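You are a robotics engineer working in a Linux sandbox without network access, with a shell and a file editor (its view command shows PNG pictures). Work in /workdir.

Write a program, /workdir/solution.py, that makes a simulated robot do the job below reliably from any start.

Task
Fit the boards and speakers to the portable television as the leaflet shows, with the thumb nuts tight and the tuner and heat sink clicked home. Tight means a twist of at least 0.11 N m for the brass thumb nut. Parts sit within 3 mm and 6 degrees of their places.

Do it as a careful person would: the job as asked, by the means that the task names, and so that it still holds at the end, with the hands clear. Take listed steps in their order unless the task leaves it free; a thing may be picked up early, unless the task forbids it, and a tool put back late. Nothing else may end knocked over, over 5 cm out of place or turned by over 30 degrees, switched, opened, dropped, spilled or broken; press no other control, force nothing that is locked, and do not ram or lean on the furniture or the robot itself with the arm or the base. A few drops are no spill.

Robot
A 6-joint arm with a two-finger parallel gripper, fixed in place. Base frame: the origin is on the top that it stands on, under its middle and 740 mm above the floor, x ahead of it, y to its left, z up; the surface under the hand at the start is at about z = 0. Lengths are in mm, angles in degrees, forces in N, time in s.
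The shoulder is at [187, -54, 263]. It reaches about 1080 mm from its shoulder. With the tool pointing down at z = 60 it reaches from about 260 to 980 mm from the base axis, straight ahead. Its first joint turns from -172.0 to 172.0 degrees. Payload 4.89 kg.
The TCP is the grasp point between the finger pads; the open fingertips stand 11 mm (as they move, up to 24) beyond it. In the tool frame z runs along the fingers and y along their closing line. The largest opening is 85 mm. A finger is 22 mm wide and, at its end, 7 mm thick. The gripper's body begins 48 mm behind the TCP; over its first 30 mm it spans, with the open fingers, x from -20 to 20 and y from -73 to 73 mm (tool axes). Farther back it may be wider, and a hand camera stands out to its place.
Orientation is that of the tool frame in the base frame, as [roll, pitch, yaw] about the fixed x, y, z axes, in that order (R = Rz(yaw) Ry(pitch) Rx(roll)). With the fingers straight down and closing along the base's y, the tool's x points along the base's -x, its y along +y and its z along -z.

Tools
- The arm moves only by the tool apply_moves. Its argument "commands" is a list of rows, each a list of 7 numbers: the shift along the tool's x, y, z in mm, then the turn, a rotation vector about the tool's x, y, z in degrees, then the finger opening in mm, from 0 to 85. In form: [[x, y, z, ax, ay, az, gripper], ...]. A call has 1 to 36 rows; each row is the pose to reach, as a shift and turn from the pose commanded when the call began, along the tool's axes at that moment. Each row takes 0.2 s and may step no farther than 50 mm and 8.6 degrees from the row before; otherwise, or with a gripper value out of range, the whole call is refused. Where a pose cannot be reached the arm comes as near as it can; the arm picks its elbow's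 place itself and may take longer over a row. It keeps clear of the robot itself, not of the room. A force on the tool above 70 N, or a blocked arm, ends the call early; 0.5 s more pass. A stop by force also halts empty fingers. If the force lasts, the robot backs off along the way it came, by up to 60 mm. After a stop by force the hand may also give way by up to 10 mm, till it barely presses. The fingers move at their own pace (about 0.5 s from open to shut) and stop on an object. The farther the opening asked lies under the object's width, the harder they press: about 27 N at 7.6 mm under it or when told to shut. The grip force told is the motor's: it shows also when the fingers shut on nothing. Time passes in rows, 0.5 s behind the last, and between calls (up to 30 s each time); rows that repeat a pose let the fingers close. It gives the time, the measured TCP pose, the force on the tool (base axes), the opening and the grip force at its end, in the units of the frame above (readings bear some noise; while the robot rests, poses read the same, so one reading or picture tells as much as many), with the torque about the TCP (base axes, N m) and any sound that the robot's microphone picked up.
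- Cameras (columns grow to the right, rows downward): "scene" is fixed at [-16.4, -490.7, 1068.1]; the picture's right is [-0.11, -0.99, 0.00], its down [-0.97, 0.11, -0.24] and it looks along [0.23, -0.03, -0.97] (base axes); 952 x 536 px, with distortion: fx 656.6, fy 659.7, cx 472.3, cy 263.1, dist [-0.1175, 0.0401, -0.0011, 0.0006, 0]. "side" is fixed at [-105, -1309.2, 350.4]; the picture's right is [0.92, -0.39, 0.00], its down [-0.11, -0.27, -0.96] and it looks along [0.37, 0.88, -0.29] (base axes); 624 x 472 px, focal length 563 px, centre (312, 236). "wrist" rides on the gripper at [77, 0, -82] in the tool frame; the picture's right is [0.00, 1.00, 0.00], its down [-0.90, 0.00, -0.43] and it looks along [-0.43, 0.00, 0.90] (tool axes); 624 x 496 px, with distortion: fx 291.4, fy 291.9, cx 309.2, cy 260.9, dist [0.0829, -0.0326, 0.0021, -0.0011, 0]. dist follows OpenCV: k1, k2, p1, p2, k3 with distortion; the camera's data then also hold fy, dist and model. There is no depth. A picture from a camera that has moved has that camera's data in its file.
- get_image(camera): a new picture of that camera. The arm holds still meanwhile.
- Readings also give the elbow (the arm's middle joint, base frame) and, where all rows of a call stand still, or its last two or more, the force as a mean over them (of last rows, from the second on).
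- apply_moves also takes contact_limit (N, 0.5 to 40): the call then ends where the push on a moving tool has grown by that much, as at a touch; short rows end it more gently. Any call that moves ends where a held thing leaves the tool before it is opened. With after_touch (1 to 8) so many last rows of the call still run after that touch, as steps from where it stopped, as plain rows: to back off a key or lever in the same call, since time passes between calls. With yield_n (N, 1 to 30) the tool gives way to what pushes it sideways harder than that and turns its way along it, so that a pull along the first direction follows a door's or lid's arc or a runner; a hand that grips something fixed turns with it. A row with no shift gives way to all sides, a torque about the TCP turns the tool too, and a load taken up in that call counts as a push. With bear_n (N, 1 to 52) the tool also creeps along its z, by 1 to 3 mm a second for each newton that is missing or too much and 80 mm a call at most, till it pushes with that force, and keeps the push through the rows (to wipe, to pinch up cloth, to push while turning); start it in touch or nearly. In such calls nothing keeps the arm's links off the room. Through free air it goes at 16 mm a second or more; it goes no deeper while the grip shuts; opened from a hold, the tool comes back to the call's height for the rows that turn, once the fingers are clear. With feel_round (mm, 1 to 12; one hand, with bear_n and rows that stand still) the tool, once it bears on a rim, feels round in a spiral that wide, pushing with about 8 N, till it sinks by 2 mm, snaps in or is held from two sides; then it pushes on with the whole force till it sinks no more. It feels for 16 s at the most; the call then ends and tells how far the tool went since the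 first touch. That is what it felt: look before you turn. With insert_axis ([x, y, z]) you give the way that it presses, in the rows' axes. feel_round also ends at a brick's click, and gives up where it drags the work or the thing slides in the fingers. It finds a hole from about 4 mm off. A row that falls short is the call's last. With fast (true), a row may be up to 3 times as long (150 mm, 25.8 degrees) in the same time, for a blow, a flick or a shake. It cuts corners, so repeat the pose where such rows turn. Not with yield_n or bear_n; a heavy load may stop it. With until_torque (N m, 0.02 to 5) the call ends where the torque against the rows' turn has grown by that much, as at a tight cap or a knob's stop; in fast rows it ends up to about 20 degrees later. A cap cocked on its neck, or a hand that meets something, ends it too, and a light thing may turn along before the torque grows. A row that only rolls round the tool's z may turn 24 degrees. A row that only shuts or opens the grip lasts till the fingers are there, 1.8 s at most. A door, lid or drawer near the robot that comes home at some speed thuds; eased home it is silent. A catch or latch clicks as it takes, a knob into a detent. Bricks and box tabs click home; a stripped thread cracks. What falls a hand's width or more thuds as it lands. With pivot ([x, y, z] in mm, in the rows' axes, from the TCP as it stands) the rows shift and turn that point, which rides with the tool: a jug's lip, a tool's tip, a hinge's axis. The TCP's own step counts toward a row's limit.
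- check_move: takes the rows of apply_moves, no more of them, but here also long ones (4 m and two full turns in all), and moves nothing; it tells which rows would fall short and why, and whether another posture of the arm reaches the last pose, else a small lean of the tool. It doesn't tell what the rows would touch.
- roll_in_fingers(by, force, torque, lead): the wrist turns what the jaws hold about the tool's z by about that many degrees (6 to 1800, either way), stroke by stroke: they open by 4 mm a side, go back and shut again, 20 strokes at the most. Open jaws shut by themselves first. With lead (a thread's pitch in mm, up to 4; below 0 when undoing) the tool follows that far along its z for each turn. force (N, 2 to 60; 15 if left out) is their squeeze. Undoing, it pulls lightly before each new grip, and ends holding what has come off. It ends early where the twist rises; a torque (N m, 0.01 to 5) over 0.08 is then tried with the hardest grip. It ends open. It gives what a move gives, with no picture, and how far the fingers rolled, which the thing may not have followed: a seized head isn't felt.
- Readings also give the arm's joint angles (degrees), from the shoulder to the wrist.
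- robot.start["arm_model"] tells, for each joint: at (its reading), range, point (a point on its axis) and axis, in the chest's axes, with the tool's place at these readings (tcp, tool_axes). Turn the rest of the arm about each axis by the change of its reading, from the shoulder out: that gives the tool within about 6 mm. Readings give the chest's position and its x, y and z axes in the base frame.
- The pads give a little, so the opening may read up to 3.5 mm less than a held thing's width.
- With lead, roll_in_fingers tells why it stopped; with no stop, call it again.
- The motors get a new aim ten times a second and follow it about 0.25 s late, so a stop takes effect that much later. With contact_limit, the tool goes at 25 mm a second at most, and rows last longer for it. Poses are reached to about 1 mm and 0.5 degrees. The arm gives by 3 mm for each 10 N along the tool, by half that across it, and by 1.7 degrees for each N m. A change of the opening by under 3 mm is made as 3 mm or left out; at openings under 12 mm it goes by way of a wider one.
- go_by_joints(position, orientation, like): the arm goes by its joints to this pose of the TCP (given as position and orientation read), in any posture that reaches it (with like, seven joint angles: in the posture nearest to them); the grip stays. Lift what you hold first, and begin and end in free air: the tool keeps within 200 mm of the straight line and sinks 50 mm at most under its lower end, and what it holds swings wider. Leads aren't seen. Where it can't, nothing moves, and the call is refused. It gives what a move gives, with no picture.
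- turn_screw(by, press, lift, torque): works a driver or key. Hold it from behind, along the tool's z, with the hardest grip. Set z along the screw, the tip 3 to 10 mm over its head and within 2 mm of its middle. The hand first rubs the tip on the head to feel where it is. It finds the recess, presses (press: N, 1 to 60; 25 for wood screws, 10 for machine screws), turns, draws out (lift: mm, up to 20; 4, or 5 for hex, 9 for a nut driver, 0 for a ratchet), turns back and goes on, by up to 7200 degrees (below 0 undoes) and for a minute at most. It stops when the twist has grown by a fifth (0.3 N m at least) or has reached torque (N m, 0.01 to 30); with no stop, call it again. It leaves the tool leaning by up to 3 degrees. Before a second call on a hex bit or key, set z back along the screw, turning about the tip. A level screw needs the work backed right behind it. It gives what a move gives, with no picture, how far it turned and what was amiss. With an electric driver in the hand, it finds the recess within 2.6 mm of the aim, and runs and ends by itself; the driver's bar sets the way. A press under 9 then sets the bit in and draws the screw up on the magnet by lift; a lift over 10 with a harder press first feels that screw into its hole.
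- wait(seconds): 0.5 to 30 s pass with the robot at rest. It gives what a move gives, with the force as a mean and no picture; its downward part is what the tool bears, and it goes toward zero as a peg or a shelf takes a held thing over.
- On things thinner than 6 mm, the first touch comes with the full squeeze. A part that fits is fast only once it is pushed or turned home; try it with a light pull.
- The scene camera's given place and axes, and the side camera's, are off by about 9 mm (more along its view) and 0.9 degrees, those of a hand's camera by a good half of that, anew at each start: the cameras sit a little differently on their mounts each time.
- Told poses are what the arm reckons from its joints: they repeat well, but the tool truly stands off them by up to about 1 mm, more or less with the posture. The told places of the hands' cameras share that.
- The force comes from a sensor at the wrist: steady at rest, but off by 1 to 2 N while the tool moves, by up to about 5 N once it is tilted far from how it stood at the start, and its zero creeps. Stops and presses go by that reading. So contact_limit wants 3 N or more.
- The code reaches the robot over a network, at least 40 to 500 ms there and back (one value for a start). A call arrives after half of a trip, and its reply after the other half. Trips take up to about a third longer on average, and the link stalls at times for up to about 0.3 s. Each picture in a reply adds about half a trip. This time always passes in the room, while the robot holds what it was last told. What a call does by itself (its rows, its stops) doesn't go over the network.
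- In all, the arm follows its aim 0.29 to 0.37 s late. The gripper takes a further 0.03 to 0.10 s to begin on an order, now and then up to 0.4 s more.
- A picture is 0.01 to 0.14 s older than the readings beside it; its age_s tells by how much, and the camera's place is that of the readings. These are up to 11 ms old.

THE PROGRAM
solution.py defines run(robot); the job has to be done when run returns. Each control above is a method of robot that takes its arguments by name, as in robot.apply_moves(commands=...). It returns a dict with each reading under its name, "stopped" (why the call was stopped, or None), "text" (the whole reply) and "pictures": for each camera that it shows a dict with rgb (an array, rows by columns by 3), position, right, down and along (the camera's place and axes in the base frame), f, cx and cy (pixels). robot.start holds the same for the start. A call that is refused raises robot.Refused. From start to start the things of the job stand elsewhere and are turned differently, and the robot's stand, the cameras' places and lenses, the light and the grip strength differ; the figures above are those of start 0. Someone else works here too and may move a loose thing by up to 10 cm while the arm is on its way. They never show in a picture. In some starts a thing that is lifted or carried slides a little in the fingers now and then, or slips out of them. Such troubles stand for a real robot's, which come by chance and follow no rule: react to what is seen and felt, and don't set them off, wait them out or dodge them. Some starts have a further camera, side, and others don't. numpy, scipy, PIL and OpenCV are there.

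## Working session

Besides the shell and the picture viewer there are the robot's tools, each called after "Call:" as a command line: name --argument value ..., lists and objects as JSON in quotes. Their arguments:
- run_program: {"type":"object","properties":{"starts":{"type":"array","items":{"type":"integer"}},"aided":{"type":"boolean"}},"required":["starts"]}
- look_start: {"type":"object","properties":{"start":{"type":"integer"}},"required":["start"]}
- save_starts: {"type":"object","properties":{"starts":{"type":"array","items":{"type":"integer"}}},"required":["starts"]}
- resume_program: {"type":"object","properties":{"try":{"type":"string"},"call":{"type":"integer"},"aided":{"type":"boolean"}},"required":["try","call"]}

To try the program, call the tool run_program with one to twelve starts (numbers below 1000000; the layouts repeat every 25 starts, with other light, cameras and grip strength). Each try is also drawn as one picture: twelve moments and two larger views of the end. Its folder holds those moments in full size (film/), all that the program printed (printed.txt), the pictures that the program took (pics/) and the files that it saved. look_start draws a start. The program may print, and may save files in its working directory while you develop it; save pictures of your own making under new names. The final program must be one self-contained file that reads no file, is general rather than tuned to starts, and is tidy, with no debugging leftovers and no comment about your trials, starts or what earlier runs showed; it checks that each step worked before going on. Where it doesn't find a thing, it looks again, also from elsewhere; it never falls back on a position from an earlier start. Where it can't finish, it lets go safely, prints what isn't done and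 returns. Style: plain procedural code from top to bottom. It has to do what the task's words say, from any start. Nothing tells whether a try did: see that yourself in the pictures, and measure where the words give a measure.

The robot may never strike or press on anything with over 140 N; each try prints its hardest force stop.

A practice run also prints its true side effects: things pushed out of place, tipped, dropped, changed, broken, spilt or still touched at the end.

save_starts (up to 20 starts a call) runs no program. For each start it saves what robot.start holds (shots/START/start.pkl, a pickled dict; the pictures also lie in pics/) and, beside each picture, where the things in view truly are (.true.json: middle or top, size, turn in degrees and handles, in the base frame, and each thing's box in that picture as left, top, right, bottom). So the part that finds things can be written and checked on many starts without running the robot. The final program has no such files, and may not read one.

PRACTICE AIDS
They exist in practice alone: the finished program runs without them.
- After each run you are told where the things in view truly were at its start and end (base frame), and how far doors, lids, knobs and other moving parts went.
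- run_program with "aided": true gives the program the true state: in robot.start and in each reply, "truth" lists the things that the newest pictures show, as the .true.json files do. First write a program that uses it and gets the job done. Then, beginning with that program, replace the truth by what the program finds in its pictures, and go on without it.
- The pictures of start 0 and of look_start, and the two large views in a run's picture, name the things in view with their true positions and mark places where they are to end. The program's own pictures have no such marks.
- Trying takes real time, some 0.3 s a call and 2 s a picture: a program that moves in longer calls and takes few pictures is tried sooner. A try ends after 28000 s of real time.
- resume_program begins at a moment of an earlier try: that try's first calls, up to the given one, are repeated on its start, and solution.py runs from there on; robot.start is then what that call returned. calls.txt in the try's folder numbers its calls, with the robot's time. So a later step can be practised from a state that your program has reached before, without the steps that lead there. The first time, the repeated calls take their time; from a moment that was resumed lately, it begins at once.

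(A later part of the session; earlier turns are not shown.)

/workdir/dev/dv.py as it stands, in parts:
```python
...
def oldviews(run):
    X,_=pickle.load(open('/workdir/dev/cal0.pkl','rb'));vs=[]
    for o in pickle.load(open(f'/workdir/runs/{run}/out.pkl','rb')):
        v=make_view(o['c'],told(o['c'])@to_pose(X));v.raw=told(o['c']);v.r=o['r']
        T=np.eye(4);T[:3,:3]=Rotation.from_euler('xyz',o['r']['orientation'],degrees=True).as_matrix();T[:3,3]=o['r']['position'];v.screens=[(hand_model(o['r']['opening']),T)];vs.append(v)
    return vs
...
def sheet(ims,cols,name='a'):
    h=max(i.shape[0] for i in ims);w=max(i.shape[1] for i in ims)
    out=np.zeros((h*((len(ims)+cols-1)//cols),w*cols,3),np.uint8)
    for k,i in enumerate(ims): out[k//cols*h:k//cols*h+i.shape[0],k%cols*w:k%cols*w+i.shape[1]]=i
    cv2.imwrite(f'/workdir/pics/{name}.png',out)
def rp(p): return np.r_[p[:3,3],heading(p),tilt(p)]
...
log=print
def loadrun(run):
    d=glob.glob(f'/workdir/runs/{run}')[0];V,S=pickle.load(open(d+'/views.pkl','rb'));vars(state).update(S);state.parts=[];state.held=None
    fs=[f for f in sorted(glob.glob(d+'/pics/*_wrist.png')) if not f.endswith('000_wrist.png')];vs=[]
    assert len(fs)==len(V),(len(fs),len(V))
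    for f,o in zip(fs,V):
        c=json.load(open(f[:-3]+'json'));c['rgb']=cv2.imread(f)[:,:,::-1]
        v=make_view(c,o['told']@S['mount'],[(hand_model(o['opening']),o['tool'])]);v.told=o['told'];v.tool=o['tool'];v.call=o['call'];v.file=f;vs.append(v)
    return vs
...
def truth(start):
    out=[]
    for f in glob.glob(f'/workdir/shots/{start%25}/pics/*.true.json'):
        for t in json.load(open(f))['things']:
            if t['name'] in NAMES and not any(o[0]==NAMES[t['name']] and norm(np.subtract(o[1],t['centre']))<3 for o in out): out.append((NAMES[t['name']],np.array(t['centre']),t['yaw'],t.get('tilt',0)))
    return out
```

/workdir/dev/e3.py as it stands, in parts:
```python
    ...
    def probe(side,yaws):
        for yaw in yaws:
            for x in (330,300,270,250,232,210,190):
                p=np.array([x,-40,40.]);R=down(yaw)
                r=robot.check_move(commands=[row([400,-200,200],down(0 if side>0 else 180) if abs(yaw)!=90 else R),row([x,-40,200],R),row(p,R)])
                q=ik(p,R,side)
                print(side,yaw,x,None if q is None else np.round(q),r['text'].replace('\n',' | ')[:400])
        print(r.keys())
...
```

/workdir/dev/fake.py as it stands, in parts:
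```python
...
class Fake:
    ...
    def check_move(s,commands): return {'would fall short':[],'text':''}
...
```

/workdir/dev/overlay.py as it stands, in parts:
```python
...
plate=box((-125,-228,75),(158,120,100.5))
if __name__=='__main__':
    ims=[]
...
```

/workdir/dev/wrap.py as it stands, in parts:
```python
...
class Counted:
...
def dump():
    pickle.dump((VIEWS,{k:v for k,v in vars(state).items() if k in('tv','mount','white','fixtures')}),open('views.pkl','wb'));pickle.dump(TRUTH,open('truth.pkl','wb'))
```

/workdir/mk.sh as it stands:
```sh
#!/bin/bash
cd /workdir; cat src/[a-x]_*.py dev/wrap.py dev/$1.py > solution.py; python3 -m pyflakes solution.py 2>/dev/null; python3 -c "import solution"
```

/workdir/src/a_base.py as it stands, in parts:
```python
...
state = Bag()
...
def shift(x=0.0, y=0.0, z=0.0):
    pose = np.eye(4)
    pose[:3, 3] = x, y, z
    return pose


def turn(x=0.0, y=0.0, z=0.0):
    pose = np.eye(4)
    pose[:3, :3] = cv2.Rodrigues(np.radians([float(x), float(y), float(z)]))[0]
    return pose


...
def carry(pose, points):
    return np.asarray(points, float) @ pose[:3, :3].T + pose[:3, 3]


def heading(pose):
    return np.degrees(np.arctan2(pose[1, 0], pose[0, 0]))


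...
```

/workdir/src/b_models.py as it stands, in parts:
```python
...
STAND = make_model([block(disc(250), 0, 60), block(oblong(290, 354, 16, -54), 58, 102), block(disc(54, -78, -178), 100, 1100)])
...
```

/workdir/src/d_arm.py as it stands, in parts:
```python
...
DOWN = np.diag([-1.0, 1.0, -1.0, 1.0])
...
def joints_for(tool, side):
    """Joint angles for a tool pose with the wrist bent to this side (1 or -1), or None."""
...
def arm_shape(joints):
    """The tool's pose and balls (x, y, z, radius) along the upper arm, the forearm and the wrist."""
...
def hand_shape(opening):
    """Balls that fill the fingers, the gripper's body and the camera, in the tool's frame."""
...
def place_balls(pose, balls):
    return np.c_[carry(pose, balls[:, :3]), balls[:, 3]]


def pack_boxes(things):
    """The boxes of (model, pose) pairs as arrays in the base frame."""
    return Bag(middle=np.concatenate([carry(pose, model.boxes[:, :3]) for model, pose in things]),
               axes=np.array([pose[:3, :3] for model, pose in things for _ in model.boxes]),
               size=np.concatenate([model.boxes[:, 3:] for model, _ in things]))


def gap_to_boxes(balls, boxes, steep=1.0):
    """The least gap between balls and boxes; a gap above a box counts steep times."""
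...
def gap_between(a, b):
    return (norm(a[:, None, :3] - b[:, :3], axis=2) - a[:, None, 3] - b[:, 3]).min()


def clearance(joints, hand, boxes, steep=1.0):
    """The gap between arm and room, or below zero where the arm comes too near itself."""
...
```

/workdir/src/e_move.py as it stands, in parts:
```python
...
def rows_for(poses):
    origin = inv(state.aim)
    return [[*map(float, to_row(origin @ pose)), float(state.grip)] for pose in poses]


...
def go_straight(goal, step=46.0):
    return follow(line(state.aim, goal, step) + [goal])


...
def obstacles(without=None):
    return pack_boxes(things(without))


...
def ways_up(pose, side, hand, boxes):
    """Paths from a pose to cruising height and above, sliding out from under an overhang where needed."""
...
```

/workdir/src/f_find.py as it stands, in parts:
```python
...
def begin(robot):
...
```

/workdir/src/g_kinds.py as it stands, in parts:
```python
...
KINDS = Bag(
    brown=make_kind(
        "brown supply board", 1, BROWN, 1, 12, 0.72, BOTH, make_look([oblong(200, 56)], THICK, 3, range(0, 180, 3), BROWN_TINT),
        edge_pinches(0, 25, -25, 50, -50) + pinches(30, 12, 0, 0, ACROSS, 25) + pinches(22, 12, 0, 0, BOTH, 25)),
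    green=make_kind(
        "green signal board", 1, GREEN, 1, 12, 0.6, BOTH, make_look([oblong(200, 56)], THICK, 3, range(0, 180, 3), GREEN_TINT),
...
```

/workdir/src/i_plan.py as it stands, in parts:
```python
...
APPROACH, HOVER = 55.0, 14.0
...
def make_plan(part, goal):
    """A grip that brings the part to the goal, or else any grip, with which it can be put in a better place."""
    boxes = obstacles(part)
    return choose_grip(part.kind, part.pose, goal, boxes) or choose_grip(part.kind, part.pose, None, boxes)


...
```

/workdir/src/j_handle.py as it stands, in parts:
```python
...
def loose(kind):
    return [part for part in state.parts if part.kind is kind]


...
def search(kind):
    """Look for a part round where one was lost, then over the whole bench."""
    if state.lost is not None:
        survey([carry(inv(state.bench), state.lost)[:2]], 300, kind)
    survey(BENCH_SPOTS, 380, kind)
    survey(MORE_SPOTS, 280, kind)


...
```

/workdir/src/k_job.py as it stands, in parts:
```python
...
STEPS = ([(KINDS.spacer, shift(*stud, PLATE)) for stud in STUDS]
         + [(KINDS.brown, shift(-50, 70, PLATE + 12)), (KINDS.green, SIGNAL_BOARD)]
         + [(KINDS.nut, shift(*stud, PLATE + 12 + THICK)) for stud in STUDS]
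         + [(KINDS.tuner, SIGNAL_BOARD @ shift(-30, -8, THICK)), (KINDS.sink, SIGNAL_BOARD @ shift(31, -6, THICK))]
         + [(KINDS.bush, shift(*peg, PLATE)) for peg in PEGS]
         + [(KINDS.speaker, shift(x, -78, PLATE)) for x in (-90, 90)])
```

```bash
cd /workdir/dev && cat > v2.py <<'E'
from dv import *
import re
def held_truth(T,call,tool):
    best=None
    for t in T.get(call,[]):
        c=carry(inv(tool),t['centre'])
        d=norm(c-[0,0,18])
        if d<70 and (best is None or d<best[0]): best=(d,t,c)
    return best
if __name__=='__main__':
  for run in sorted(glob.glob('/workdir/runs/'+sys.argv[1])):
    V,S=pickle.load(open(run+'/views.pkl','rb'));T=pickle.load(open(run+'/truth.pkl','rb'));tools={v['call']:v['tool'] for v in V}
    print(run[-8:]);g=None;out=[]
    for l in open(run+'/log.txt'):
        m=re.match(r'\[(\d+) \d+\] (grip|hand) (.*)',l)
        if not m: continue
        c=int(m[1]);b=held_truth(T,c,tools[c])
        if b is None: continue
        if m[2]=='grip': g=b;first=True
        elif g and first:
            first=False
            d=b[2]-g[2]
            if norm(d)>1.5 or abs(b[1]['tilt']-g[1]['tilt'])>1: print('  ',c,b[1]['name'],'moved',d.round(1),'tilt',g[1]['tilt'],b[1]['tilt'],'|',re.sub(' +',' ',m[3])[:130])
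            else: out.append(c)
    print('   steady',len(out))
E
python3 v2.py '018_*'
```

```text
start225
   steady 4
start226
   steady 27
start227
   323 white spacer moved [-0.7  1.5  0.4] tilt 1 1 | [ 0.3 0.15 0.23 0.01 -0.05 -0. ] 0.71 | wide [-3.03 0.09 4.34 -0.02 -1.48 -0. ] 0.81 12.0
   363 green signal board moved [ 0.3 -1.1  1.2] tilt 17 3 | [-0.18 0.13 0.05 0.16 -2.65 -0.85] 0.84 | wide [-0.12 0.13 -0.02 0.16 -3.07 -0.87] 0.85 18.1
   steady 12
start228
   steady 4
start229
   253 green signal board moved [-0.4  0.2 -0.3] tilt 6 0 | [ 0.08 -0.13 0.09 -0.01 0. 0.02] 0.85 | wide [ 0.06 -0.14 0.11 0.01 0. 0.02] 0.86 55.9
   steady 10
start230
   301 green signal board moved [-0.6 -0.5  0.8] tilt 20 1 | [ 0.1 0.06 -0.14 0.11 -0.08 -0.24] 0.88 | wide [ 0.1 0.05 -0.14 0.11 -0.05 -0.24] 0.88 18.0
   steady 12
start231
   steady 1
start232
   steady 10
```

```bash
cd /workdir && for s in 225 226 227 228 229 230 231 232; do echo "== $s"; grep -E "left the tool" runs/018_start$s/log.txt | grep "  !" | sed 's/the held thing.*measured one//' | cut -c1-120; done; grep -E "hand .*wide" runs/018_start229/log.txt | sed -E 's/ +/ /g' | cut -c1-150 | head -8
```

```text
== 225
[120 190]   ! apply_moves stopped in row 13:  None [ 261. -458.  109.]
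== 226
== 227
[380 656]   ! apply_moves stopped in row 5:  None [ 317. -602.  121.]
[398 689]   ! apply_moves stopped in row 5:  None [ 409. -612.  133.]
== 228
== 229
== 230
== 231
== 232
[64 112]   ! apply_moves stopped in row 7:  None [ 281. -549.  108.]
[243 703]   ! apply_moves stopped in row 4:  None [ 292. -679.  112.]
[47 94] hand [-0.02 -0.16 -0.02 -0. -0.04 -0. ] 0.69 | wide [-0.67 -0.12 0.76 0. -3.68 -0. ] 0.71 12.5
[65 123] hand [ 0.38 -0.11 0.3 0. 0.06 -0. ] 0.81 | wide [-1.3 -0.03 2.98 0. -4.3 -0. ] 0.85 12.5
[83 152] hand [ 0. -0.1 0.03 0.01 0.09 0. ] 0.72 | wide [-3.11 0.02 4.18 0. 0.73 -0. ] 0.78 12.7
[101 180] hand [ 0.11 -0.11 0.1 -0.01 0.02 0. ] 0.69 | wide [-3.25 -0.03 4.23 0.01 1.47 0. ] 0.85 12.7
[105 185] hand [ 0.14 -0.06 0.1 0.01 0.07 0. ] 0.85 | wide [ 0.25 -0.06 -0.01 0.01 0.14 -0. ] 0.84 12.7
[109 190] hand [ 0.01 -0.03 0. 0.01 0.03 -0. ] 0.85 | wide [ 0.11 -0.02 -0.15 0.01 0.27 -0. ] 0.85 12.7
[113 195] hand [-0.09 -0.02 -0.07 0.01 -0.01 0. ] 0.8 | wide [-0. -0.02 -0.23 0. 0.27 0. ] 0.79 12.7
[119 207] hand [ 0.1 0.17 0.06 -0.01 0.03 -0. ] 0.72 | wide [ 1.03 0.2 -0.38 -0. -3.32 -0. ] 0.89 12.7
```

```bash
cd /workdir && f(){ sed -E 's/ +/ /g; s/stopped in row/row/; s/the commanded pose is now the measured one//' | cut -c1-${1:-150}; }; echo 229; awk '/KEPT 7/{p=1} p' runs/018_start229/log.txt | grep -v survey | head -16 | f; echo 230; awk '/KEPT 6/{p=1} p' runs/018_start230/log.txt | grep -v survey | grep -E "hand|lower|rolled|NOT|seat|BLOCK|KEPT" | head -36 | f; echo 232; awk '/KEPT 10/{p=1} p' runs/018_start232/log.txt | grep -v survey | head -20 | f
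```

```text
229
[285 490] KEPT 7
[290 502] look brass thumb nut [ 310.92 -594.5 0. 0. 0. ] 0.9 grip 10.0 20 cost 12.79 -1
[291 502] hover [ 310.81 -594.4 0. -30. 0. ] 0.86
[293 506] lower [-0.34 -0.26 -0.38] [-0.5, 0.3, 1.3] None
[295 508] grip 18.7 38.0 [-0.8, 0.2, 1.0] [1.07 0.12 0. 0. 0. 0. ] 0.79
[298 512] hand [ 0.07 -0.03 0.07 -0.02 0.14 0. ] 0.72 | wide [-2.23 -0.08 3.6 0.02 -0.65 0. ] 0.77 18.7
[298 512] tv [-0.19 -0.12 0.15 -0.02 -0. 0.04] 0.85
[300 516] lower [0.56 0.11 9.24] [-0.8, 1.0, 0.2] row 5: the force on None
[305 524] lower [0.09 0.18 0.43] [-0.5, 0.0, 0.6] None
[305 524] thread -1 125 [-68.1 34.4 102.8 -42.6 -89.9 36.5]
[306 585] rolled 1010.0 None None -2.07 146.6
[307 644] rolled 900.0 None None -4.97 146.4
[308 644] ! roll_in_fingers the twist at the wrist rose to the torque asked for None [ 337. -328. 78.]
[308 679] rolled 293.0 the twist at the wrist rose to the torque asked for None -5.97 29.7
[311 681] seat [ 0.03 -0.23 -0.78 0.59 0.12 0. ] 0.85
[311 681] KEPT 8
230
[306 486] KEPT 6
[314 500] lower [-0.08 -0.17 -0.28] [0.0, 0.4, 0.2] None
[319 506] hand [ 0.05 0.03 0.07 0. 0.12 -0. ] 0.85 | wide [-0.18 0.03 0.38 0.01 0.35 0. ] 0.86 18.5
[321 510] lower [ 0.36 -0.09 6.08] [0.4, 0.4, 0.7] row 6: the force on None
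[326 520] lower [-0.17 -0.21 -0.17] [-0.1, 0.5, 0.4] None
[327 579] rolled 1010.0 None None -2.47 145.8
[328 648] rolled 1090.0 None None -6.17 156.7
[329 670] rolled 81.0 the twist at the wrist rose to the torque asked for None -6.37 60.8
[332 673] seat [-0. -0.29 1.11 0.74 0. 0. ] 0.62
[332 673] KEPT 7
[340 688] lower [0.01 0.06 0.15] [-0.4, 1.0, -0.1] None
[345 693] hand [ 0.02 -0.05 0.03 0.02 -0.04 -0. ] 0.6 | wide [-2.8 -0.1 3.53 0.03 0.17 0. ] 0.75 19.2
[347 697] lower [-0.51 -0.35 8.63] [-0.1, 0.4, 0.1] row 6: the force on None
[352 704] lower [-0.11 -0.12 6.13] [0.1, 0.4, 1.2] row 6: the force on None
[355 708] lower [-0.21 -0.42 6.03] [0.2, 0.6, 1.6] row 6: the force on None
[358 712] lower [-0.11 -0.12 6.03] [0.5, 0.3, 1.5] row 5: the force on None
[359 712] seat [ 0. -0.03 3.06 0.08 0. 0. ] 0.39
[359 712] NOT SEATED False
[359 712] KEPT 8
[365 728] NOT SEEN brass thumb nut
[368 732] NOT SEEN brass thumb nut
[382 760] lower [ 0.46 0.16 -0.65] [-0.2, 1.6, 0.4] None
[387 766] hand [-0.04 0. 0.02 0.02 0.28 -0. ] 0.73 | wide [-2.68 0.27 3.66 -0.06 -1.01 0. ] 0.79 19.7
[389 770] lower [-0.18 -0.29 6.2 ] [-0.1, 1.5, -0.1] row 6: the force on None
[394 778] lower [ 0.1 -0.07 0.13] [0.8, 0.6, 0.1] None
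[395 838] rolled 1010.0 None None -2.77 154.3
[396 907] rolled 1080.0 None None -5.97 154.9
[397 929] rolled 82.0 the twist at the wrist rose to the torque asked for None -6.57 62.8
[400 932] seat [ 0.02 -0.03 -0.3 0.13 0.11 0. ] 0.83
[400 932] KEPT 9
[412 959] NOT SEEN brass thumb nut
[418 970] NOT SEEN brass thumb nut
[424 982] NOT SEEN brass thumb nut
232
[298 1083] KEPT 10
[301 1087] NOT SEEN tuner
[312 1110] look tuner [ 341.42 -654.59 0. 171.48 0. ] 0.68 grip 0.0 36 cost 5.45 1
[313 1110] hover [ 341.62 -654.24 0. 171.87 0. ] 0.68
[315 1115] lower [-0.65 0.04 -0.13] [-0.7, 0.0, 0.2] None
[317 1116] grip 36.0 25.7 [-0.6, -0.2, 0.8] [-0.38 0.54 0. 0. 0. 1.07] 0.57
[320 1121] hand [-0.14 0.02 -0.12 -0.1 -0.25 0.15] 0.75 | wide [-0.84 -0.06 0.67 -0.12 -0.96 0.18] 0.78 36.0
[320 1121] tv [0.01 0.05 0.28 0.02 0.05 0.01] 0.7
[322 1125] lower [ 0.31 -0.04 2.19] [-0.2, -0.1, 0.8] row 6: the force on None
[323 1125] ! apply_moves None snap [ 308. -410. 75.]
[323 1130] lower [ 0.53 -0.02 8. ] [-3.6, 5.5, 21.8] snap
[327 1134] seat [ 0.08 0.01 -0.37 -0.15 0.41 -0.06] 0.83
[327 1134] KEPT 11
[331 1142] NO WAY heat sink
[334 1148] NO WAY heat sink
[337 1153] NO WAY heat sink
[340 1158] NO WAY heat sink
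[343 1163] NO WAY heat sink
[346 1168] NO WAY heat sink
[349 1174] NO WAY heat sink
```

```bash
cd /workdir && python3 - <<'E'
import pickle,glob
for s in (225,226,227,229,230,232):
    T=pickle.load(open(f'runs/018_start{s}/truth.pkl','rb'));last={}
    for c in sorted(T):
        for t in T[c]:
            if t['tilt']>25 or t['name'] in('silver tuner','black heat sink'):
                k=(t['name'],round(t['centre'][0]/6),round(t['centre'][1]/6),round(t['centre'][2]/6))
                if k not in last: last[k]=c;print(s,c,t)
E
```

```text
225 123 {'name': 'white spacer', 'centre': [330.0, -574.0, 40.0], 'size': [13.0, 13.0, 12.0], 'yaw': 68.0, 'tilt': 90, 'foot_top_z': [32.0, 49.0]}
227 383 {'name': 'brass thumb nut', 'centre': [338.0, -602.0, 9.0], 'size': [20.0, 20.0, 14.0], 'yaw': 34.0, 'tilt': 51, 'foot_top_z': [-5.0, 24.0]}
227 401 {'name': 'brass thumb nut', 'centre': [450.0, -652.0, 9.0], 'size': [20.0, 20.0, 14.0], 'yaw': -126.0, 'tilt': 90, 'foot_top_z': [-4.0, 22.0]}
229 285 {'name': 'brass thumb nut', 'centre': [295.0, -162.0, 43.0], 'size': [20.0, 20.0, 14.0], 'yaw': -85.0, 'tilt': 90, 'foot_top_z': [30.0, 56.0]}
230 359 {'name': 'brass thumb nut', 'centre': [325.0, -335.0, 57.0], 'size': [20.0, 20.0, 14.0], 'yaw': 120.0, 'tilt': 90, 'foot_top_z': [44.0, 70.0]}
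```

```bash
cd /workdir && f(){ sed -E 's/ +/ /g; s/stopped in row/row/; s/the commanded pose is now the measured one//' | cut -c1-${1:-150}; }; awk '/KEPT 6/{p=1} /KEPT 7/{p=0} p' runs/018_start229/log.txt | f; sed -n 343,360p runs/018_start230/calls.txt | tr '\n' ';'; ls runs/018_start230/film; cd dev; python3 - <<'E'
from dv import *
ims=[]
for run,calls in (('018_start230',(345,359)),('018_start229',None)):
    vs=loadrun(run);T=pickle.load(open(f'/workdir/runs/{run}/truth.pkl','rb'))
    calls=calls or [v.call for v in vs if 268<v.call<=285][-2:]
    for v in vs:
        if v.call in calls:
            print(run,v.call,rp(v.tool),[(t['centre'],t['tilt']) for t in T[v.call] if 'nut' in t['name'] and t['centre'][2]>20])
            ims.append(cv2.resize(v.rgb[170:430,160:460,::-1].astype(np.uint8),None,fx=1.6,fy=1.6))
sheet(ims,2)
E
```

```text
[258 442] KEPT 6
[264 458] look brass thumb nut [ 410.68 -357.84 0. 0. 0. ] 0.78 grip 0.0 20 cost 16.7 -1
[265 458] hover [ 410.36 -357.67 0. 0. 0. ] 0.88
[267 462] lower [-0.5 0.21 -0.57] [-0.8, -0.1, 0.2] None
[269 464] grip 18.7 38.5 [-0.5, -0.2, 0.1] [-0.04 0.64 0. 0. 0. 0. ] 0.69
[272 468] hand [-0.09 0.06 -0.05 -0.02 0.08 0. ] 0.62 | wide [-3.15 -0.02 4.23 -0. -2. 0. ] 0.74 18.7
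[272 468] SLID
[272 468] tv [-0.02 -0.39 -1.49 0. -0. 0.04] 0.79
[274 472] lower [ 0.05 -0.01 9.56] [-0.3, 0.1, 1.0] row 5: the force on None
[279 480] lower [-0.21 -0.12 -0.27] [-1.0, 0.1, 1.0] None
[279 480] thread -1 125 [-54.2 23.4 123.3 -33.2 -89.8 35.4]
[280 480] ! roll_in_fingers the jaws are shut, and hold nothing None [ 336. -152. 83.]
[280 483] rolled 0.0 the jaws are shut, and hold nothing None -0.27 35.4
[281 483] ! roll_in_fingers the jaws are shut, and hold nothing None [ 336. -152. 83.]
[281 485] rolled 0.0 the jaws are shut, and hold nothing None -0.27 35.4
[282 485] ! roll_in_fingers the jaws are shut, and hold nothing None [ 336. -152. 83.]
[282 487] rolled 0.0 the jaws are shut, and hold nothing None -0.27 35.4
[285 490] seat [-0.01 0. 3.17 0.02 -0.04 -0. ] 0.23
[285 490] NOT SEATED False
343 689.5 s check_move;344 692.9 s apply_moves;345 693.1 s get_image;346 694.8 s apply_moves;347 696.7 s apply_moves;348 697.9 s apply_moves;349 699.4 s apply_moves;350 699.7 s check_move;351 702.3 s apply_moves;352 704.1 s apply_moves;353 704.3 s check_move;354 706.5 s apply_moves;355 708.3 s apply_moves;356 708.5 s check_move;357 710.7 s apply_moves;358 712.5 s apply_moves;359 712.7 s get_image;360 714.4 s check_move;00_0s.png
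01_43s.png
02_69s.png
03_109s.png
04_154s.png
05_193s.png
06_274s.png
07_340s.png
08_471s.png
09_760s.png
10_907s.png
11_1014s.png
018_start230 345 [ 337.4 -328.2  104.8 -150.4  168.1] [([337.0, -152.0, 54.0], 0), ([337.0, -328.0, 79.0], 0)]
018_start230 359 [ 336.6 -328.9   89.7  -75.5  180. ] [([337.0, -152.0, 54.0], 0), ([325.0, -335.0, 57.0], 90)]
018_start229 272 [ 335.3  -152.5   101.7  -150.    179.78] [([336.0, -152.0, 78.0], 0)]
018_start229 285 [ 336.1 -151.7  140.3  -89.6  179.7] [([295.0, -162.0, 43.0], 90)]
```

View /workdir/pics/a.png

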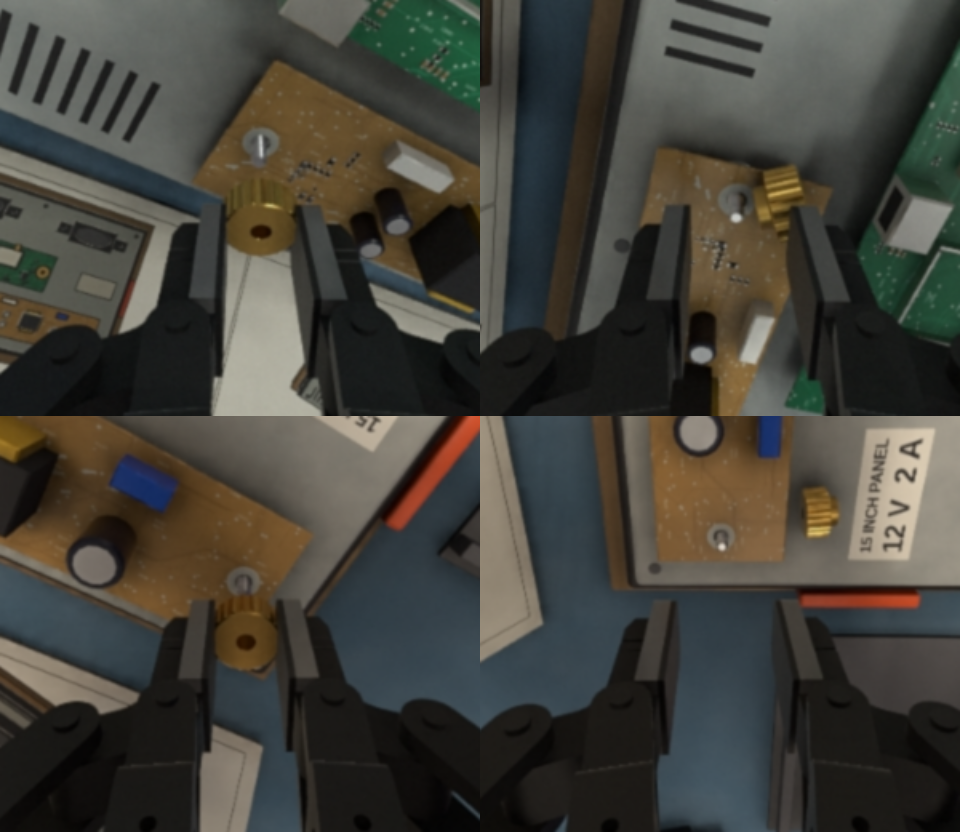

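```bash
cd /workdir && f(){ sed -E 's/ +/ /g; s/stopped in row/row/; s/the commanded pose is now the measured one//' | cut -c1-${1:-150}; }; echo 226; awk '/KEPT 10/{p=1} p' runs/018_start226/log.txt | grep -vE "survey|tv |hover" | head -30 | f; grep -h SHORT runs/018_start2*/log.txt | sed -E 's/.*\(row [0-9]+: ([^;]*);.*/\1/' | sort | uniq -c; grep -c SHORT runs/018_start2*/log.txt | tr '\n' ' '; grep -E "NOT SEEN|NO WAY|NO PLAN|MISSED" runs/018_start2{25,26,27,29,32}/log.txt | awk '{print $1,$3,$4,$5,$6}' | sed -E 's/log.txt:\[[0-9]+//; s/runs.018_start//' | sort | uniq -c
```

```text
226
[528 1492] KEPT 10
[531 1496] NOT SEEN tuner
[537 1507] NOT SEEN tuner
[543 1517] NOT SEEN tuner
[549 1528] NOT SEEN tuner
[557 1544] look tuner [ 720.15 -301.81 0. 144.7 0. ] 0.62 grip 0.0 36 cost 8.6 1
[560 1549] lower [ 0.18 0.07 -0.33] [1.0, 0.2, -0.5] None
[562 1550] grip 36.1 24.6 [1.1, 0.1, -0.2] [ 0.05 -0.05 0. 0. 0. -0.15] 0.65
[566 1559] hand [-0.04 0.14 -0.14 -0.01 -0.78 0.03] 0.69 | wide [-0.72 0.32 0.8 -0.01 -1.83 0.08] 0.79 36.1
[568 1563] lower [ 0.49 -0.24 2.42] [0.9, 0.9, -1.0] row 6: the force on None
[569 1563] ! apply_moves None snap [507. -73. 75.]
[569 1568] lower [ 0.49 -0.48 8.2 ] [-5.2, 2.6, 20.0] snap
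[573 1573] seat [-0.11 -0.11 0.15 0.39 -0.21 -0.05] 0.84
[573 1573] KEPT 11
[578 1583] look heat sink [ 800.2 -309.47 0. 36.1 0. ] 0.73 grip 0.0 30 cost 5.22 1
[581 1587] lower [-0.39 -0.27 -0.21] [1.8, 1.3, -1.9] None
[583 1589] grip 30.0 23.7 [0.9, 0.7, -1.5] [-0.49 0.29 0. 0. 0. -0.47] 0.64
[586 1594] hand [ 0.26 -0.31 0.12 -0.03 0.08 -0.13] 0.61 | wide [-3.52 -0.51 0.76 0.06 6.22 0.03] 0.7 30.0
[588 1598] lower [-0.49 -0.87 4.1 ] [0.8, -0.6, -1.6] row 6: the force on None
[589 1598] ! apply_moves None snap [ 551. -115. 77.]
[589 1603] lower [-0.08 -1.21 7.41] [-3.4, 2.4, 15.5] snap
[593 1608] seat [ 0.15 -0.04 1.72 0.05 0.9 -0. ] 0.61
[593 1608] KEPT 12
[598 1618] look blue bush [ 441.42 -345.98 0. 0. 0. ] 0.81 grip 10.0 15 cost 16.13 1
[601 1622] lower [-0.03 -0.77 -0.07] [0.8, 1.2, -2.3] None
[603 1624] grip 14.4 22.1 [0.7, 0.8, -2.0] [0.26 0.02 0. 0. 0. 0. ] 0.77
[606 1629] hand [ 0.01 0.1 -0.01 -0.02 -0.09 -0. ] 0.57 | wide [-3.53 0.16 4.53 -0.05 1.04 -0. ] 0.77 14.4
[606 1629] SLID
[608 1633] lower [ 0.31 -0.09 16.5 ] [0.9, 1.2, -1.4] row 7: the force on None
[608 1633] BLOCKED 15.0
   2884 the arm would meet the robot's body
runs/018_start225/log.txt:1 runs/018_start226/log.txt:0 runs/018_start227/log.txt:1 runs/018_start228/log.txt:1448 runs/018_start229/log.txt:0 runs/018_start230/log.txt:12 runs/018_start231/log.txt:1422 runs/018_start232/log.txt:0       3 226/ NOT SEEN brass thumb
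      4 226/ NOT SEEN tuner 
      5 229/ NO WAY brass thumb
      5 229/ NOT SEEN brass thumb
      1 232/ MISSED   
     10 232/ NO WAY heat sink
      1 232/ NOT SEEN tuner 
```

```bash
cd /workdir && grep -B3 -m1 SHORT runs/018_start228/log.txt | cut -c1-330; grep -m2 SHORT runs/018_start230/log.txt | cut -c1-420; cd dev; python3 - <<'E'
from dv import *
for run,xy in (('018_start231',None),('018_start228',None),('018_start230',None)):
    V,S=pickle.load(open(f'/workdir/runs/{run}/views.pkl','rb'))
    for v in ([v for v in V if v['call']==77] if '230' in run else V[-1:]):
        for dz in (0,45,90,150):
            t=shift(0,0,dz)@v['tool'];j=joints_for(t,1)
            tool,u,f,w=arm_shape(j);b=pack_boxes([(STAND,np.eye(4))]);h=place_balls(tool,hand_shape(20))
            print(run,rp(t),j,'pole: upper %.0f fore %.0f wrist %.0f hand %.0f'%tuple(gap_to_boxes(x,Bag(middle=b.middle[2:],axes=b.axes[2:],size=b.size[2:])) for x in (u,f,w,h)),'own %.0f %.0f %.0f'%(gap_between(h,np.r_[u,f]),gap_between(w,u),gap_between(f[3:],u[:10])))
E
```

```text
[138 244] SLID
[139 249] lower [ 0.27 -0.25  0.67] [-0.1, 0.4, 0.2]  None
[139 249] PUT ASIDE [  36.6  -510.33   -3.33   89.91    0.11]
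[142 252] SHORT would fall short: row 1, 2, 3, 4, 5, 6, 7, 8 (row 1: the arm would meet the robot's body; short by 27.0 mm and 0.0 degrees; another posture of the arm reaches the last pose) [  -0.2    -0.57 -166.57   -0.1    -9.4    -0.03   19.67]
[81 138] SHORT would fall short: row 12, 13, 14, 15 (row 12: the arm would meet the robot's body; short by 34.0 mm and 6.0 degrees; no clear posture reaches the last pose from here; it does with the tool turned by [14.0, -4.0, 0.0] degrees about the base axes) [-352.8  -198.2    29.39    1.03   -0.16   74.97    4.  ]
[82 138] SHORT would fall short: row 14, 15, 16, 17 (row 14: the arm would meet the robot's body; short by 34.0 mm and 7.0 degrees; no clear posture reaches the last pose from here; it does with the tool turned by [-4.0, 15.0, 0.0] degrees about the base axes) [-353.88 -198.     29.4     1.24   -0.17   89.97    4.  ]
018_start231 [  41.9 -512.3   67.3  -14.2  178.9] [-106.58   26.62  121.76  148.42   91.1    87.62] pole: upper 138 fore 21 wrist 131 hand 268 own 107 235 251
018_start231 [  41.9 -512.3  112.3  -14.2  178.9] [-106.58   20.82  120.51  141.38   91.1    87.62] pole: upper 138 fore 22 wrist 131 hand 268 own 107 239 254
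018_start231 [  41.9 -512.3  157.3  -14.2  178.9] [-106.58   15.66  118.49  134.2    91.1    87.62] pole: upper 138 fore 22 wrist 131 hand 268 own 107 245 259
018_start231 [  41.9 -512.3  217.3  -14.2  178.9] [-106.58    9.92  114.66  124.62   91.1    87.62] pole: upper 138 fore 22 wrist 131 hand 268 own 107 257 270
018_start228 [  36.3  -514.8    70.9   -89.8   178.67] [-107.99   26.07  122.33  149.55   89.31  161.82] pole: upper 138 fore 17 wrist 124 hand 259 own 109 233 249
018_start228 [  36.3  -514.8   115.9   -89.8   178.67] [-107.99   20.24  121.05  142.44   89.31  161.82] pole: upper 138 fore 16 wrist 124 hand 259 own 109 237 252
018_start228 [  36.3  -514.8   160.9   -89.8   178.67] [-107.99   15.06  118.99  135.19   89.31  161.82] pole: upper 138 fore 16 wrist 124 hand 259 own 109 243 258
018_start228 [  36.3  -514.8   220.9   -89.8   178.67] [-107.99    9.31  115.1   125.56   89.31  161.82] pole: upper 138 fore 16 wrist 124 hand 259 own 109 255 269
018_start230 [ 338.5 -324.4   93.4   59.6  179. ] [-67.07  14.83 135.18 150.61  90.8   53.32] pole: upper 138 fore 136 wrist 200 hand 344 own 107 177 190
018_start230 [ 338.5 -324.4  138.4   59.6  179. ] [-67.07   7.86 133.15 141.61  90.8   53.32] pole: upper 138 fore 137 wrist 200 hand 344 own 107 186 198
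018_start230 [ 338.5 -324.4  183.4   59.6  179. ] [-67.07   1.95 130.27 132.82  90.8   53.32] pole: upper 138 fore 137 wrist 200 hand 344 own 107 200 210
018_start230 [ 338.5 -324.4  243.4   59.6  179. ] [-67.07  -4.16 125.28 121.71  90.8   53.32] pole: upper 138 fore 137 wrist 200 hand 344 own 107 220 230
```

View /workdir/runs/018_start231/film/11_704s.png

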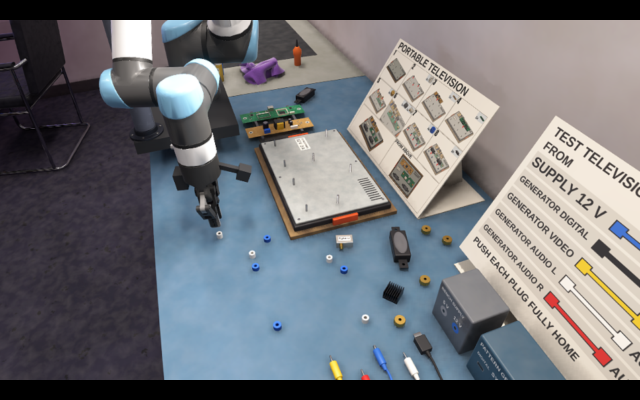

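```bash
cd /workdir && cat > dev/m6.py <<'E'
import re
def run(robot):
    robot=Counted(robot);begin(robot);out=[]
    go_straight(shift(330,-450,300)@DOWN@turn(z=heading(state.tool@DOWN)*-1))
    for r in range(330,860,40):
        for z in (30,130,260):
            def at(p): 
                t=shift(60,0)@turn(z=p)@shift(r,0,z)@DOWN
                j=joints_for(t@turn(z=1),1)
                return t
            poses=[at(p) for p in np.linspace(-70,-122.5,36)]
            txt=robot.check_move(commands=rows_for(poses))['text']
            m=re.search(r'fall short: row (\d+)',txt)
            k=int(m[1])-1 if m else None
            out.append((r,z,k,poses,txt[:150]))
    pickle.dump(out,open('probe.pkl','wb'))
E
./mk.sh m6; python3 - <<'E'
import pickle,numpy as np
print(np.array([pickle.load(open(f'/workdir/shots/{k}/start.pkl','rb'))['pictures']['scene']['position'] for k in range(25)]).round().astype(int).tolist())
E
```

```text
[[-16, -491, 1068], [654, -964, 714], [-4, -1052, 778], [-379, -1398, 671], [-284, -1083, 428], [-179, -1127, 365], [-39, -1060, 792], [-256, -1236, 343], [-204, -1187, 701], [-400, -1014, 556], [-14, -1337, 394], [1432, 181, 702], [1399, 136, 691], [-214, -1208, 486], [252, -805, 683], [916, -906, 363], [397, -807, 673], [-209, -1184, 509], [300, -794, 714], [647, -1157, 429], [-216, -1279, 378], [-142, -1269, 388], [603, -916, 695], [-414, -1021, 724], [-145, -1247, 440]]
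```

Call:
run_program --starts '[231]'

```text
start 231: the program ran to its end; ended at 15 s after 43 calls; force stops 0; side effects: none; picture: runs/019_start231/film.png
truly, at the start (base frame, mm): white spacer middle [259.0, -815.0, 6.0], turned 58.0 degrees; blue bush middle [139.0, -557.0, 5.0], turned 76.0 degrees; white spacer middle [98.0, -592.0, 6.0], turned -72.0 degrees; blue bush middle [104.0, -775.0, 5.0], turned -103.0 degrees; white spacer middle [247.0, -657.0, 6.0], turned 15.0 degrees; blue bush middle [97.0, -628.0, 5.0], turned -60.0 degrees; white spacer middle [236.0, -615.0, 6.0], turned 133.0 degrees; blue bush middle [265.0, -693.0, 5.0], turned 119.0 degrees; slim speaker middle [422.0, 56.0, 12.0], turned -139.0 degrees; slim speaker middle [399.0, -678.0, 12.0], turned -108.0 degrees; brown supply board middle [282.0, -130.0, 28.0], turned 0.0 degrees; green signal board middle [282.0, -40.0, 23.0], turned 0.0 degrees; brass thumb nut middle [404.0, -776.0, 7.0], turned -57.0 degrees; brass thumb nut middle [315.0, -842.0, 7.0], turned -151.0 degrees; brass thumb nut middle [479.0, -652.0, 7.0], turned -25.0 degrees; brass thumb nut middle [506.0, -696.0, 7.0], turned 44.0 degrees
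truly, at the end (base frame, mm): white spacer middle [259.0, -815.0, 6.0], turned 58.0 degrees; blue bush middle [139.0, -557.0, 5.0], turned 76.0 degrees; white spacer middle [98.0, -592.0, 6.0], turned -72.0 degrees; blue bush middle [104.0, -775.0, 5.0], turned -103.0 degrees; white spacer middle [247.0, -657.0, 6.0], turned 15.0 degrees; blue bush middle [97.0, -628.0, 5.0], turned -60.0 degrees; white spacer middle [236.0, -615.0, 6.0], turned 133.0 degrees; blue bush middle [265.0, -693.0, 5.0], turned 119.0 degrees; slim speaker middle [422.0, 56.0, 12.0], turned -139.0 degrees; slim speaker middle [399.0, -678.0, 12.0], turned -108.0 degrees; brown supply board middle [282.0, -130.0, 28.0], turned 0.0 degrees; green signal board middle [282.0, -40.0, 23.0], turned 0.0 degrees; brass thumb nut middle [404.0, -776.0, 7.0], turned -57.0 degrees; brass thumb nut middle [315.0, -842.0, 7.0], turned -151.0 degrees; brass thumb nut middle [479.0, -652.0, 7.0], turned -25.0 degrees; brass thumb nut middle [506.0, -696.0, 7.0], turned 44.0 degrees
```

```bash
cd /workdir/dev; python3 - <<'E'
from dv import *
for r,z,k,poses,txt in pickle.load(open('/workdir/runs/019_start231/probe.pkl','rb')):
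    if k is None:
        ds=[]
        for p in poses:
            j=joints_for(p,1)
            if j is not None: ds.append(norm(arm_shape(j)[2][0,:2]-[-78,-178]))
        print(r,z,'free, least',round(min(ds)) if ds else None,end=' | ');continue
    j=joints_for(poses[k],1)
    if j is None: print(r,z,k,'noik',end=' | ');continue
    f=arm_shape(j)[2];d=norm(f[:,:2]-[-78,-178],axis=1)
    print(r,z,'pan %.0f lift %.0f knee %.0f fore %.0f'%(j[0],j[1],d[0],d.min()),'body' if 'body' in txt else txt[20:60],end=' | ')
    if z==260: print()
E
cd ..; python3 - <<'E'
import cv2,numpy as np
ims=[cv2.resize(cv2.imread(f'/workdir/runs/018_start{s}/film/00_0s.png'),(480,300)) for s in (225,228,230,232)]
cv2.imwrite('/workdir/pics/a.png',np.vstack([np.hstack(ims[:2]),np.hstack(ims[2:])]))
E
```

```text
330 30 pan -107 lift 21 knee 105 fore 86 w 10, 11, 12, 13, 14, 15, 16, 17, 18, 19 | 330 130 pan -109 lift -4 knee 258 fore 81 w 11, 12, 13, 14, 15, 16, 17, 18, 19, 20 | 330 260 pan -110 lift -22 knee 380 fore 76 w 12, 13, 14, 15, 16, 17, 18, 19, 20, 21 | 
370 30 pan -108 lift 23 knee 97 fore 85 w 12, 13, 14, 15, 16, 17, 18, 19, 20, 21 | 370 130 pan -108 lift 2 knee 216 fore 85 w 12, 13, 14, 15, 16, 17, 18, 19, 20, 21 | 370 260 pan -108 lift -15 knee 330 fore 85 w 12, 13, 14, 15, 16, 17, 18, 19, 20, 21 | 
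410 30 pan -110 lift 25 knee 84 fore 76 w 15, 16, 17, 18, 19, 20, 21, 22, 23, 24 | 410 130 pan -110 lift 7 knee 180 fore 76 w 15, 16, 17, 18, 19, 20, 21, 22, 23, 24 | 410 260 pan -109 lift -8 knee 284 fore 82 w 14, 15, 16, 17, 18, 19, 20, 21, 22, 23 | 
450 30 pan -110 lift 27 knee 79 fore 77 body | 450 130 pan -116 lift 12 knee 145 fore 54 body | 450 260 pan -114 lift -2 knee 242 fore 61 body | 
490 30 pan -111 lift 30 knee 71 fore 71 body | 490 130 pan -113 lift 16 knee 119 fore 66 body | 490 260 pan -116 lift 4 knee 202 fore 54 body | 
530 30 pan -113 lift 33 knee 66 fore 66 body | 530 130 pan -110 lift 20 knee 100 fore 76 body | 530 260 pan -116 lift 9 knee 164 fore 53 body | 
570 30 pan -115 lift 36 knee 64 fore 64 body | 570 130 pan -111 lift 25 knee 83 fore 75 body | 570 260 pan -114 lift 14 knee 131 fore 64 body | 
610 30 pan -117 lift 39 knee 68 fore 68 body | 610 130 pan -113 lift 29 knee 67 fore 67 body | 610 260 pan -110 lift 19 knee 108 fore 78 body | 
650 30 pan -119 lift 43 knee 77 fore 77 body | 650 130 pan -113 lift 33 knee 65 fore 65 body | 650 260 pan -110 lift 24 knee 85 fore 75 body | 
690 30 pan -125 lift 46 knee 85 fore 85 body | 690 130 pan -116 lift 37 knee 66 fore 66 body | 690 260 pan -113 lift 29 knee 66 fore 66 body | 
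730 30 free, least 102 | 730 130 pan -118 lift 42 knee 77 fore 77 body | 730 260 pan -114 lift 35 knee 67 fore 67 body | 
770 30 free, least 121 | 770 130 pan -125 lift 47 knee 88 fore 88 body | 770 260 pan -117 lift 40 knee 72 fore 72 body | 
810 30 free, least 141 | 810 130 free, least 112 | 810 260 pan -123 lift 47 knee 90 fore 90 body | 
850 30 free, least 161 | 850 130 free, least 138 | 850 260 free, least 122 | 
```

```bash
cd /workdir/dev; cat >> dv.py <<'E'
def loadstate(run,n):
    S,_=pickle.load(open(f'/workdir/runs/{run}/state_{n}.pkl','rb'));vars(state).update(S)
    for p in state.parts: p.kind=[k for k in vars(KINDS).values() if k.name==p.kind.name][0]
E
python3 - <<'E'
from dv import *
print([np.round(np.delete(pickle.load(open(f'/workdir/shots/{k}/start.pkl','rb'))['joint angles'],2)[:2]).astype(int).tolist() for k in range(25)])
for run,n in (('018_start232',11),('018_start229',8)):
    loadstate(run,n);kind=STEPS[n][0];goal=state.tv@STEPS[n][1]
    for part in loose(kind):
        plan=make_plan(part,goal);print(rp(part.pose),plan and (plan.grip.cost,plan.cost,plan.pick.joints))
        if plan:
            g=plan.pick.pose@shift(0,0,-APPROACH);hand=np.r_[hand_shape(85),hand_shape(plan.grip.opening)]
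            print(len(ways_up(g,plan.pick.side,hand,obstacles())),len(ways_up(state.tool,state.side,hand,obstacles())),state.side,state.grip)
E
cd ..; awk '/KEPT 8/{p=1} p' runs/018_start229/log.txt | head -12 | cut -c1-150;  sed -n 328,336p runs/018_start232/calls.txt | tr '\n' ';'
```

```text
[[-113, 14], [-6, -18], [-66, -1], [-94, 20], [-68, -12], [-97, 12], [-67, 14], [-114, 10], [-52, 2], [-63, -12], [-90, -12], [-22, -15], [-42, -4], [-86, 7], [2, 3], [-24, 0], [-48, 9], [-60, 8], [27, -6], [-23, 8], [-113, 13], [-114, 44], [-71, -10], [-56, 10], [-97, 13]]
[ 568.1  -709.52    0.    129.41    0.  ] (np.float64(10.0), np.float64(27.129113803451947), array([-59.97,  69.18,  42.87, 114.03, 101.84,  80.41]))
1 5 1 42.666666666666664
[ 246.   -690.32    0.      0.      0.  ] (np.float64(10.0), np.float64(17.167969619312114), array([-88.48,  67.43,  43.78, -60.02, -81.78, 137.15]))
0 2 -1 28
[ 364.06 -662.65    0.      0.      0.  ] (np.float64(10.0), np.float64(17.62094120938545), array([-78.07,  69.21,  39.73, -60.96, -83.49, 147.5 ]))
0 2 -1 28
[311 681] KEPT 8
[314 686] NO WAY brass thumb nut
[317 698] NOT SEEN brass thumb nut
[320 707] NO WAY brass thumb nut
[323 718] NOT SEEN brass thumb nut
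[326 728] NO WAY brass thumb nut
[329 738] NOT SEEN brass thumb nut
[332 747] NO WAY brass thumb nut
[335 756] NOT SEEN brass thumb nut
[338 766] NO WAY brass thumb nut
[341 776] NOT SEEN brass thumb nut
328 1135.2 s check_move;329 1140.5 s apply_moves;330 1142.3 s apply_moves;331 1142.5 s get_image;332 1146.3 s check_move;333 1147.6 s apply_moves;334 1147.8 s get_image;335 1151.7 s check_move;336 1152.9 s apply_moves;
```

```bash
cd /workdir/dev; python3 - <<'E'
from dv import *
import time
run='018_start232';loadstate(run,11);kind=KINDS.sink;goal=state.tv@STEPS[11][1]
V,_=pickle.load(open(f'/workdir/runs/{run}/views.pkl','rb'));t=[v for v in V if v['call']==331][0]['tool']
state.joints=joints_for(t,1);print(state.joints,rp(t))
part=loose(kind)[0];plan=make_plan(part,goal);g=plan.pick.pose@shift(0,0,-APPROACH);hand=np.r_[hand_shape(43),hand_shape(plan.grip.opening)];B=obstacles()
print(plan.pick.joints,rp(g))
ups,downs=ways_up(t,1,hand,B),ways_up(g,1,hand,B)
for w in ups+downs: print(len(w),rp(w[-1]),joints_for(w[-1],1),round(clearance(joints_for(w[-1],1),hand,B),1))
a,b=joints_for(ups[0][-1],1),joints_for(downs[0][-1],1)
for s in np.linspace(0,1,8): print(round(clearance(a+s*(b-a),hand,B),1),end=' ')
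t0=time.time()
for _ in range(100): clearance(a,hand,B)
print((time.time()-t0)*10,'ms',len(hand),len(B.middle))
E
```

```text
[-70.14  49.83  73.85 133.86  78.78 131.61] [ 498.7 -682.9  103.8  -20.7  164.9]
[-59.97  69.18  42.87 114.03 101.84  80.41] [ 576.24 -702.83   87.46   39.41  168.  ]
2 [ 498.7  -682.9   104.17  -20.7   164.9 ] [-70.14  49.8   73.84 133.83  78.78 131.61] 26.9
2 [ 498.7  -682.9   154.17  -20.7   164.9 ] [-70.14  46.16  72.37 128.71  78.78 131.61] 36.4
2 [ 498.7  -682.9   214.17  -20.7   164.9 ] [-70.14  42.51  69.37 122.07  78.78 131.61] 60.0
2 [ 498.7  -682.9   284.17  -20.7   164.9 ] [-70.14  39.39  64.07 113.65  78.78 131.61] 93.6
2 [ 498.7  -682.9   364.17  -20.7   164.9 ] [-70.14  37.62  55.23 103.03  78.78 131.61] 118.1
2 [ 576.24 -702.83  103.81   39.41  168.  ] [-59.21  64.55  41.48 107.86 101.86  81.18] 12.3
26.9 18.1 7.7 0.5 -10.1 -8.5 5.7 12.3 0.9636974334716797 ms 130 63
```

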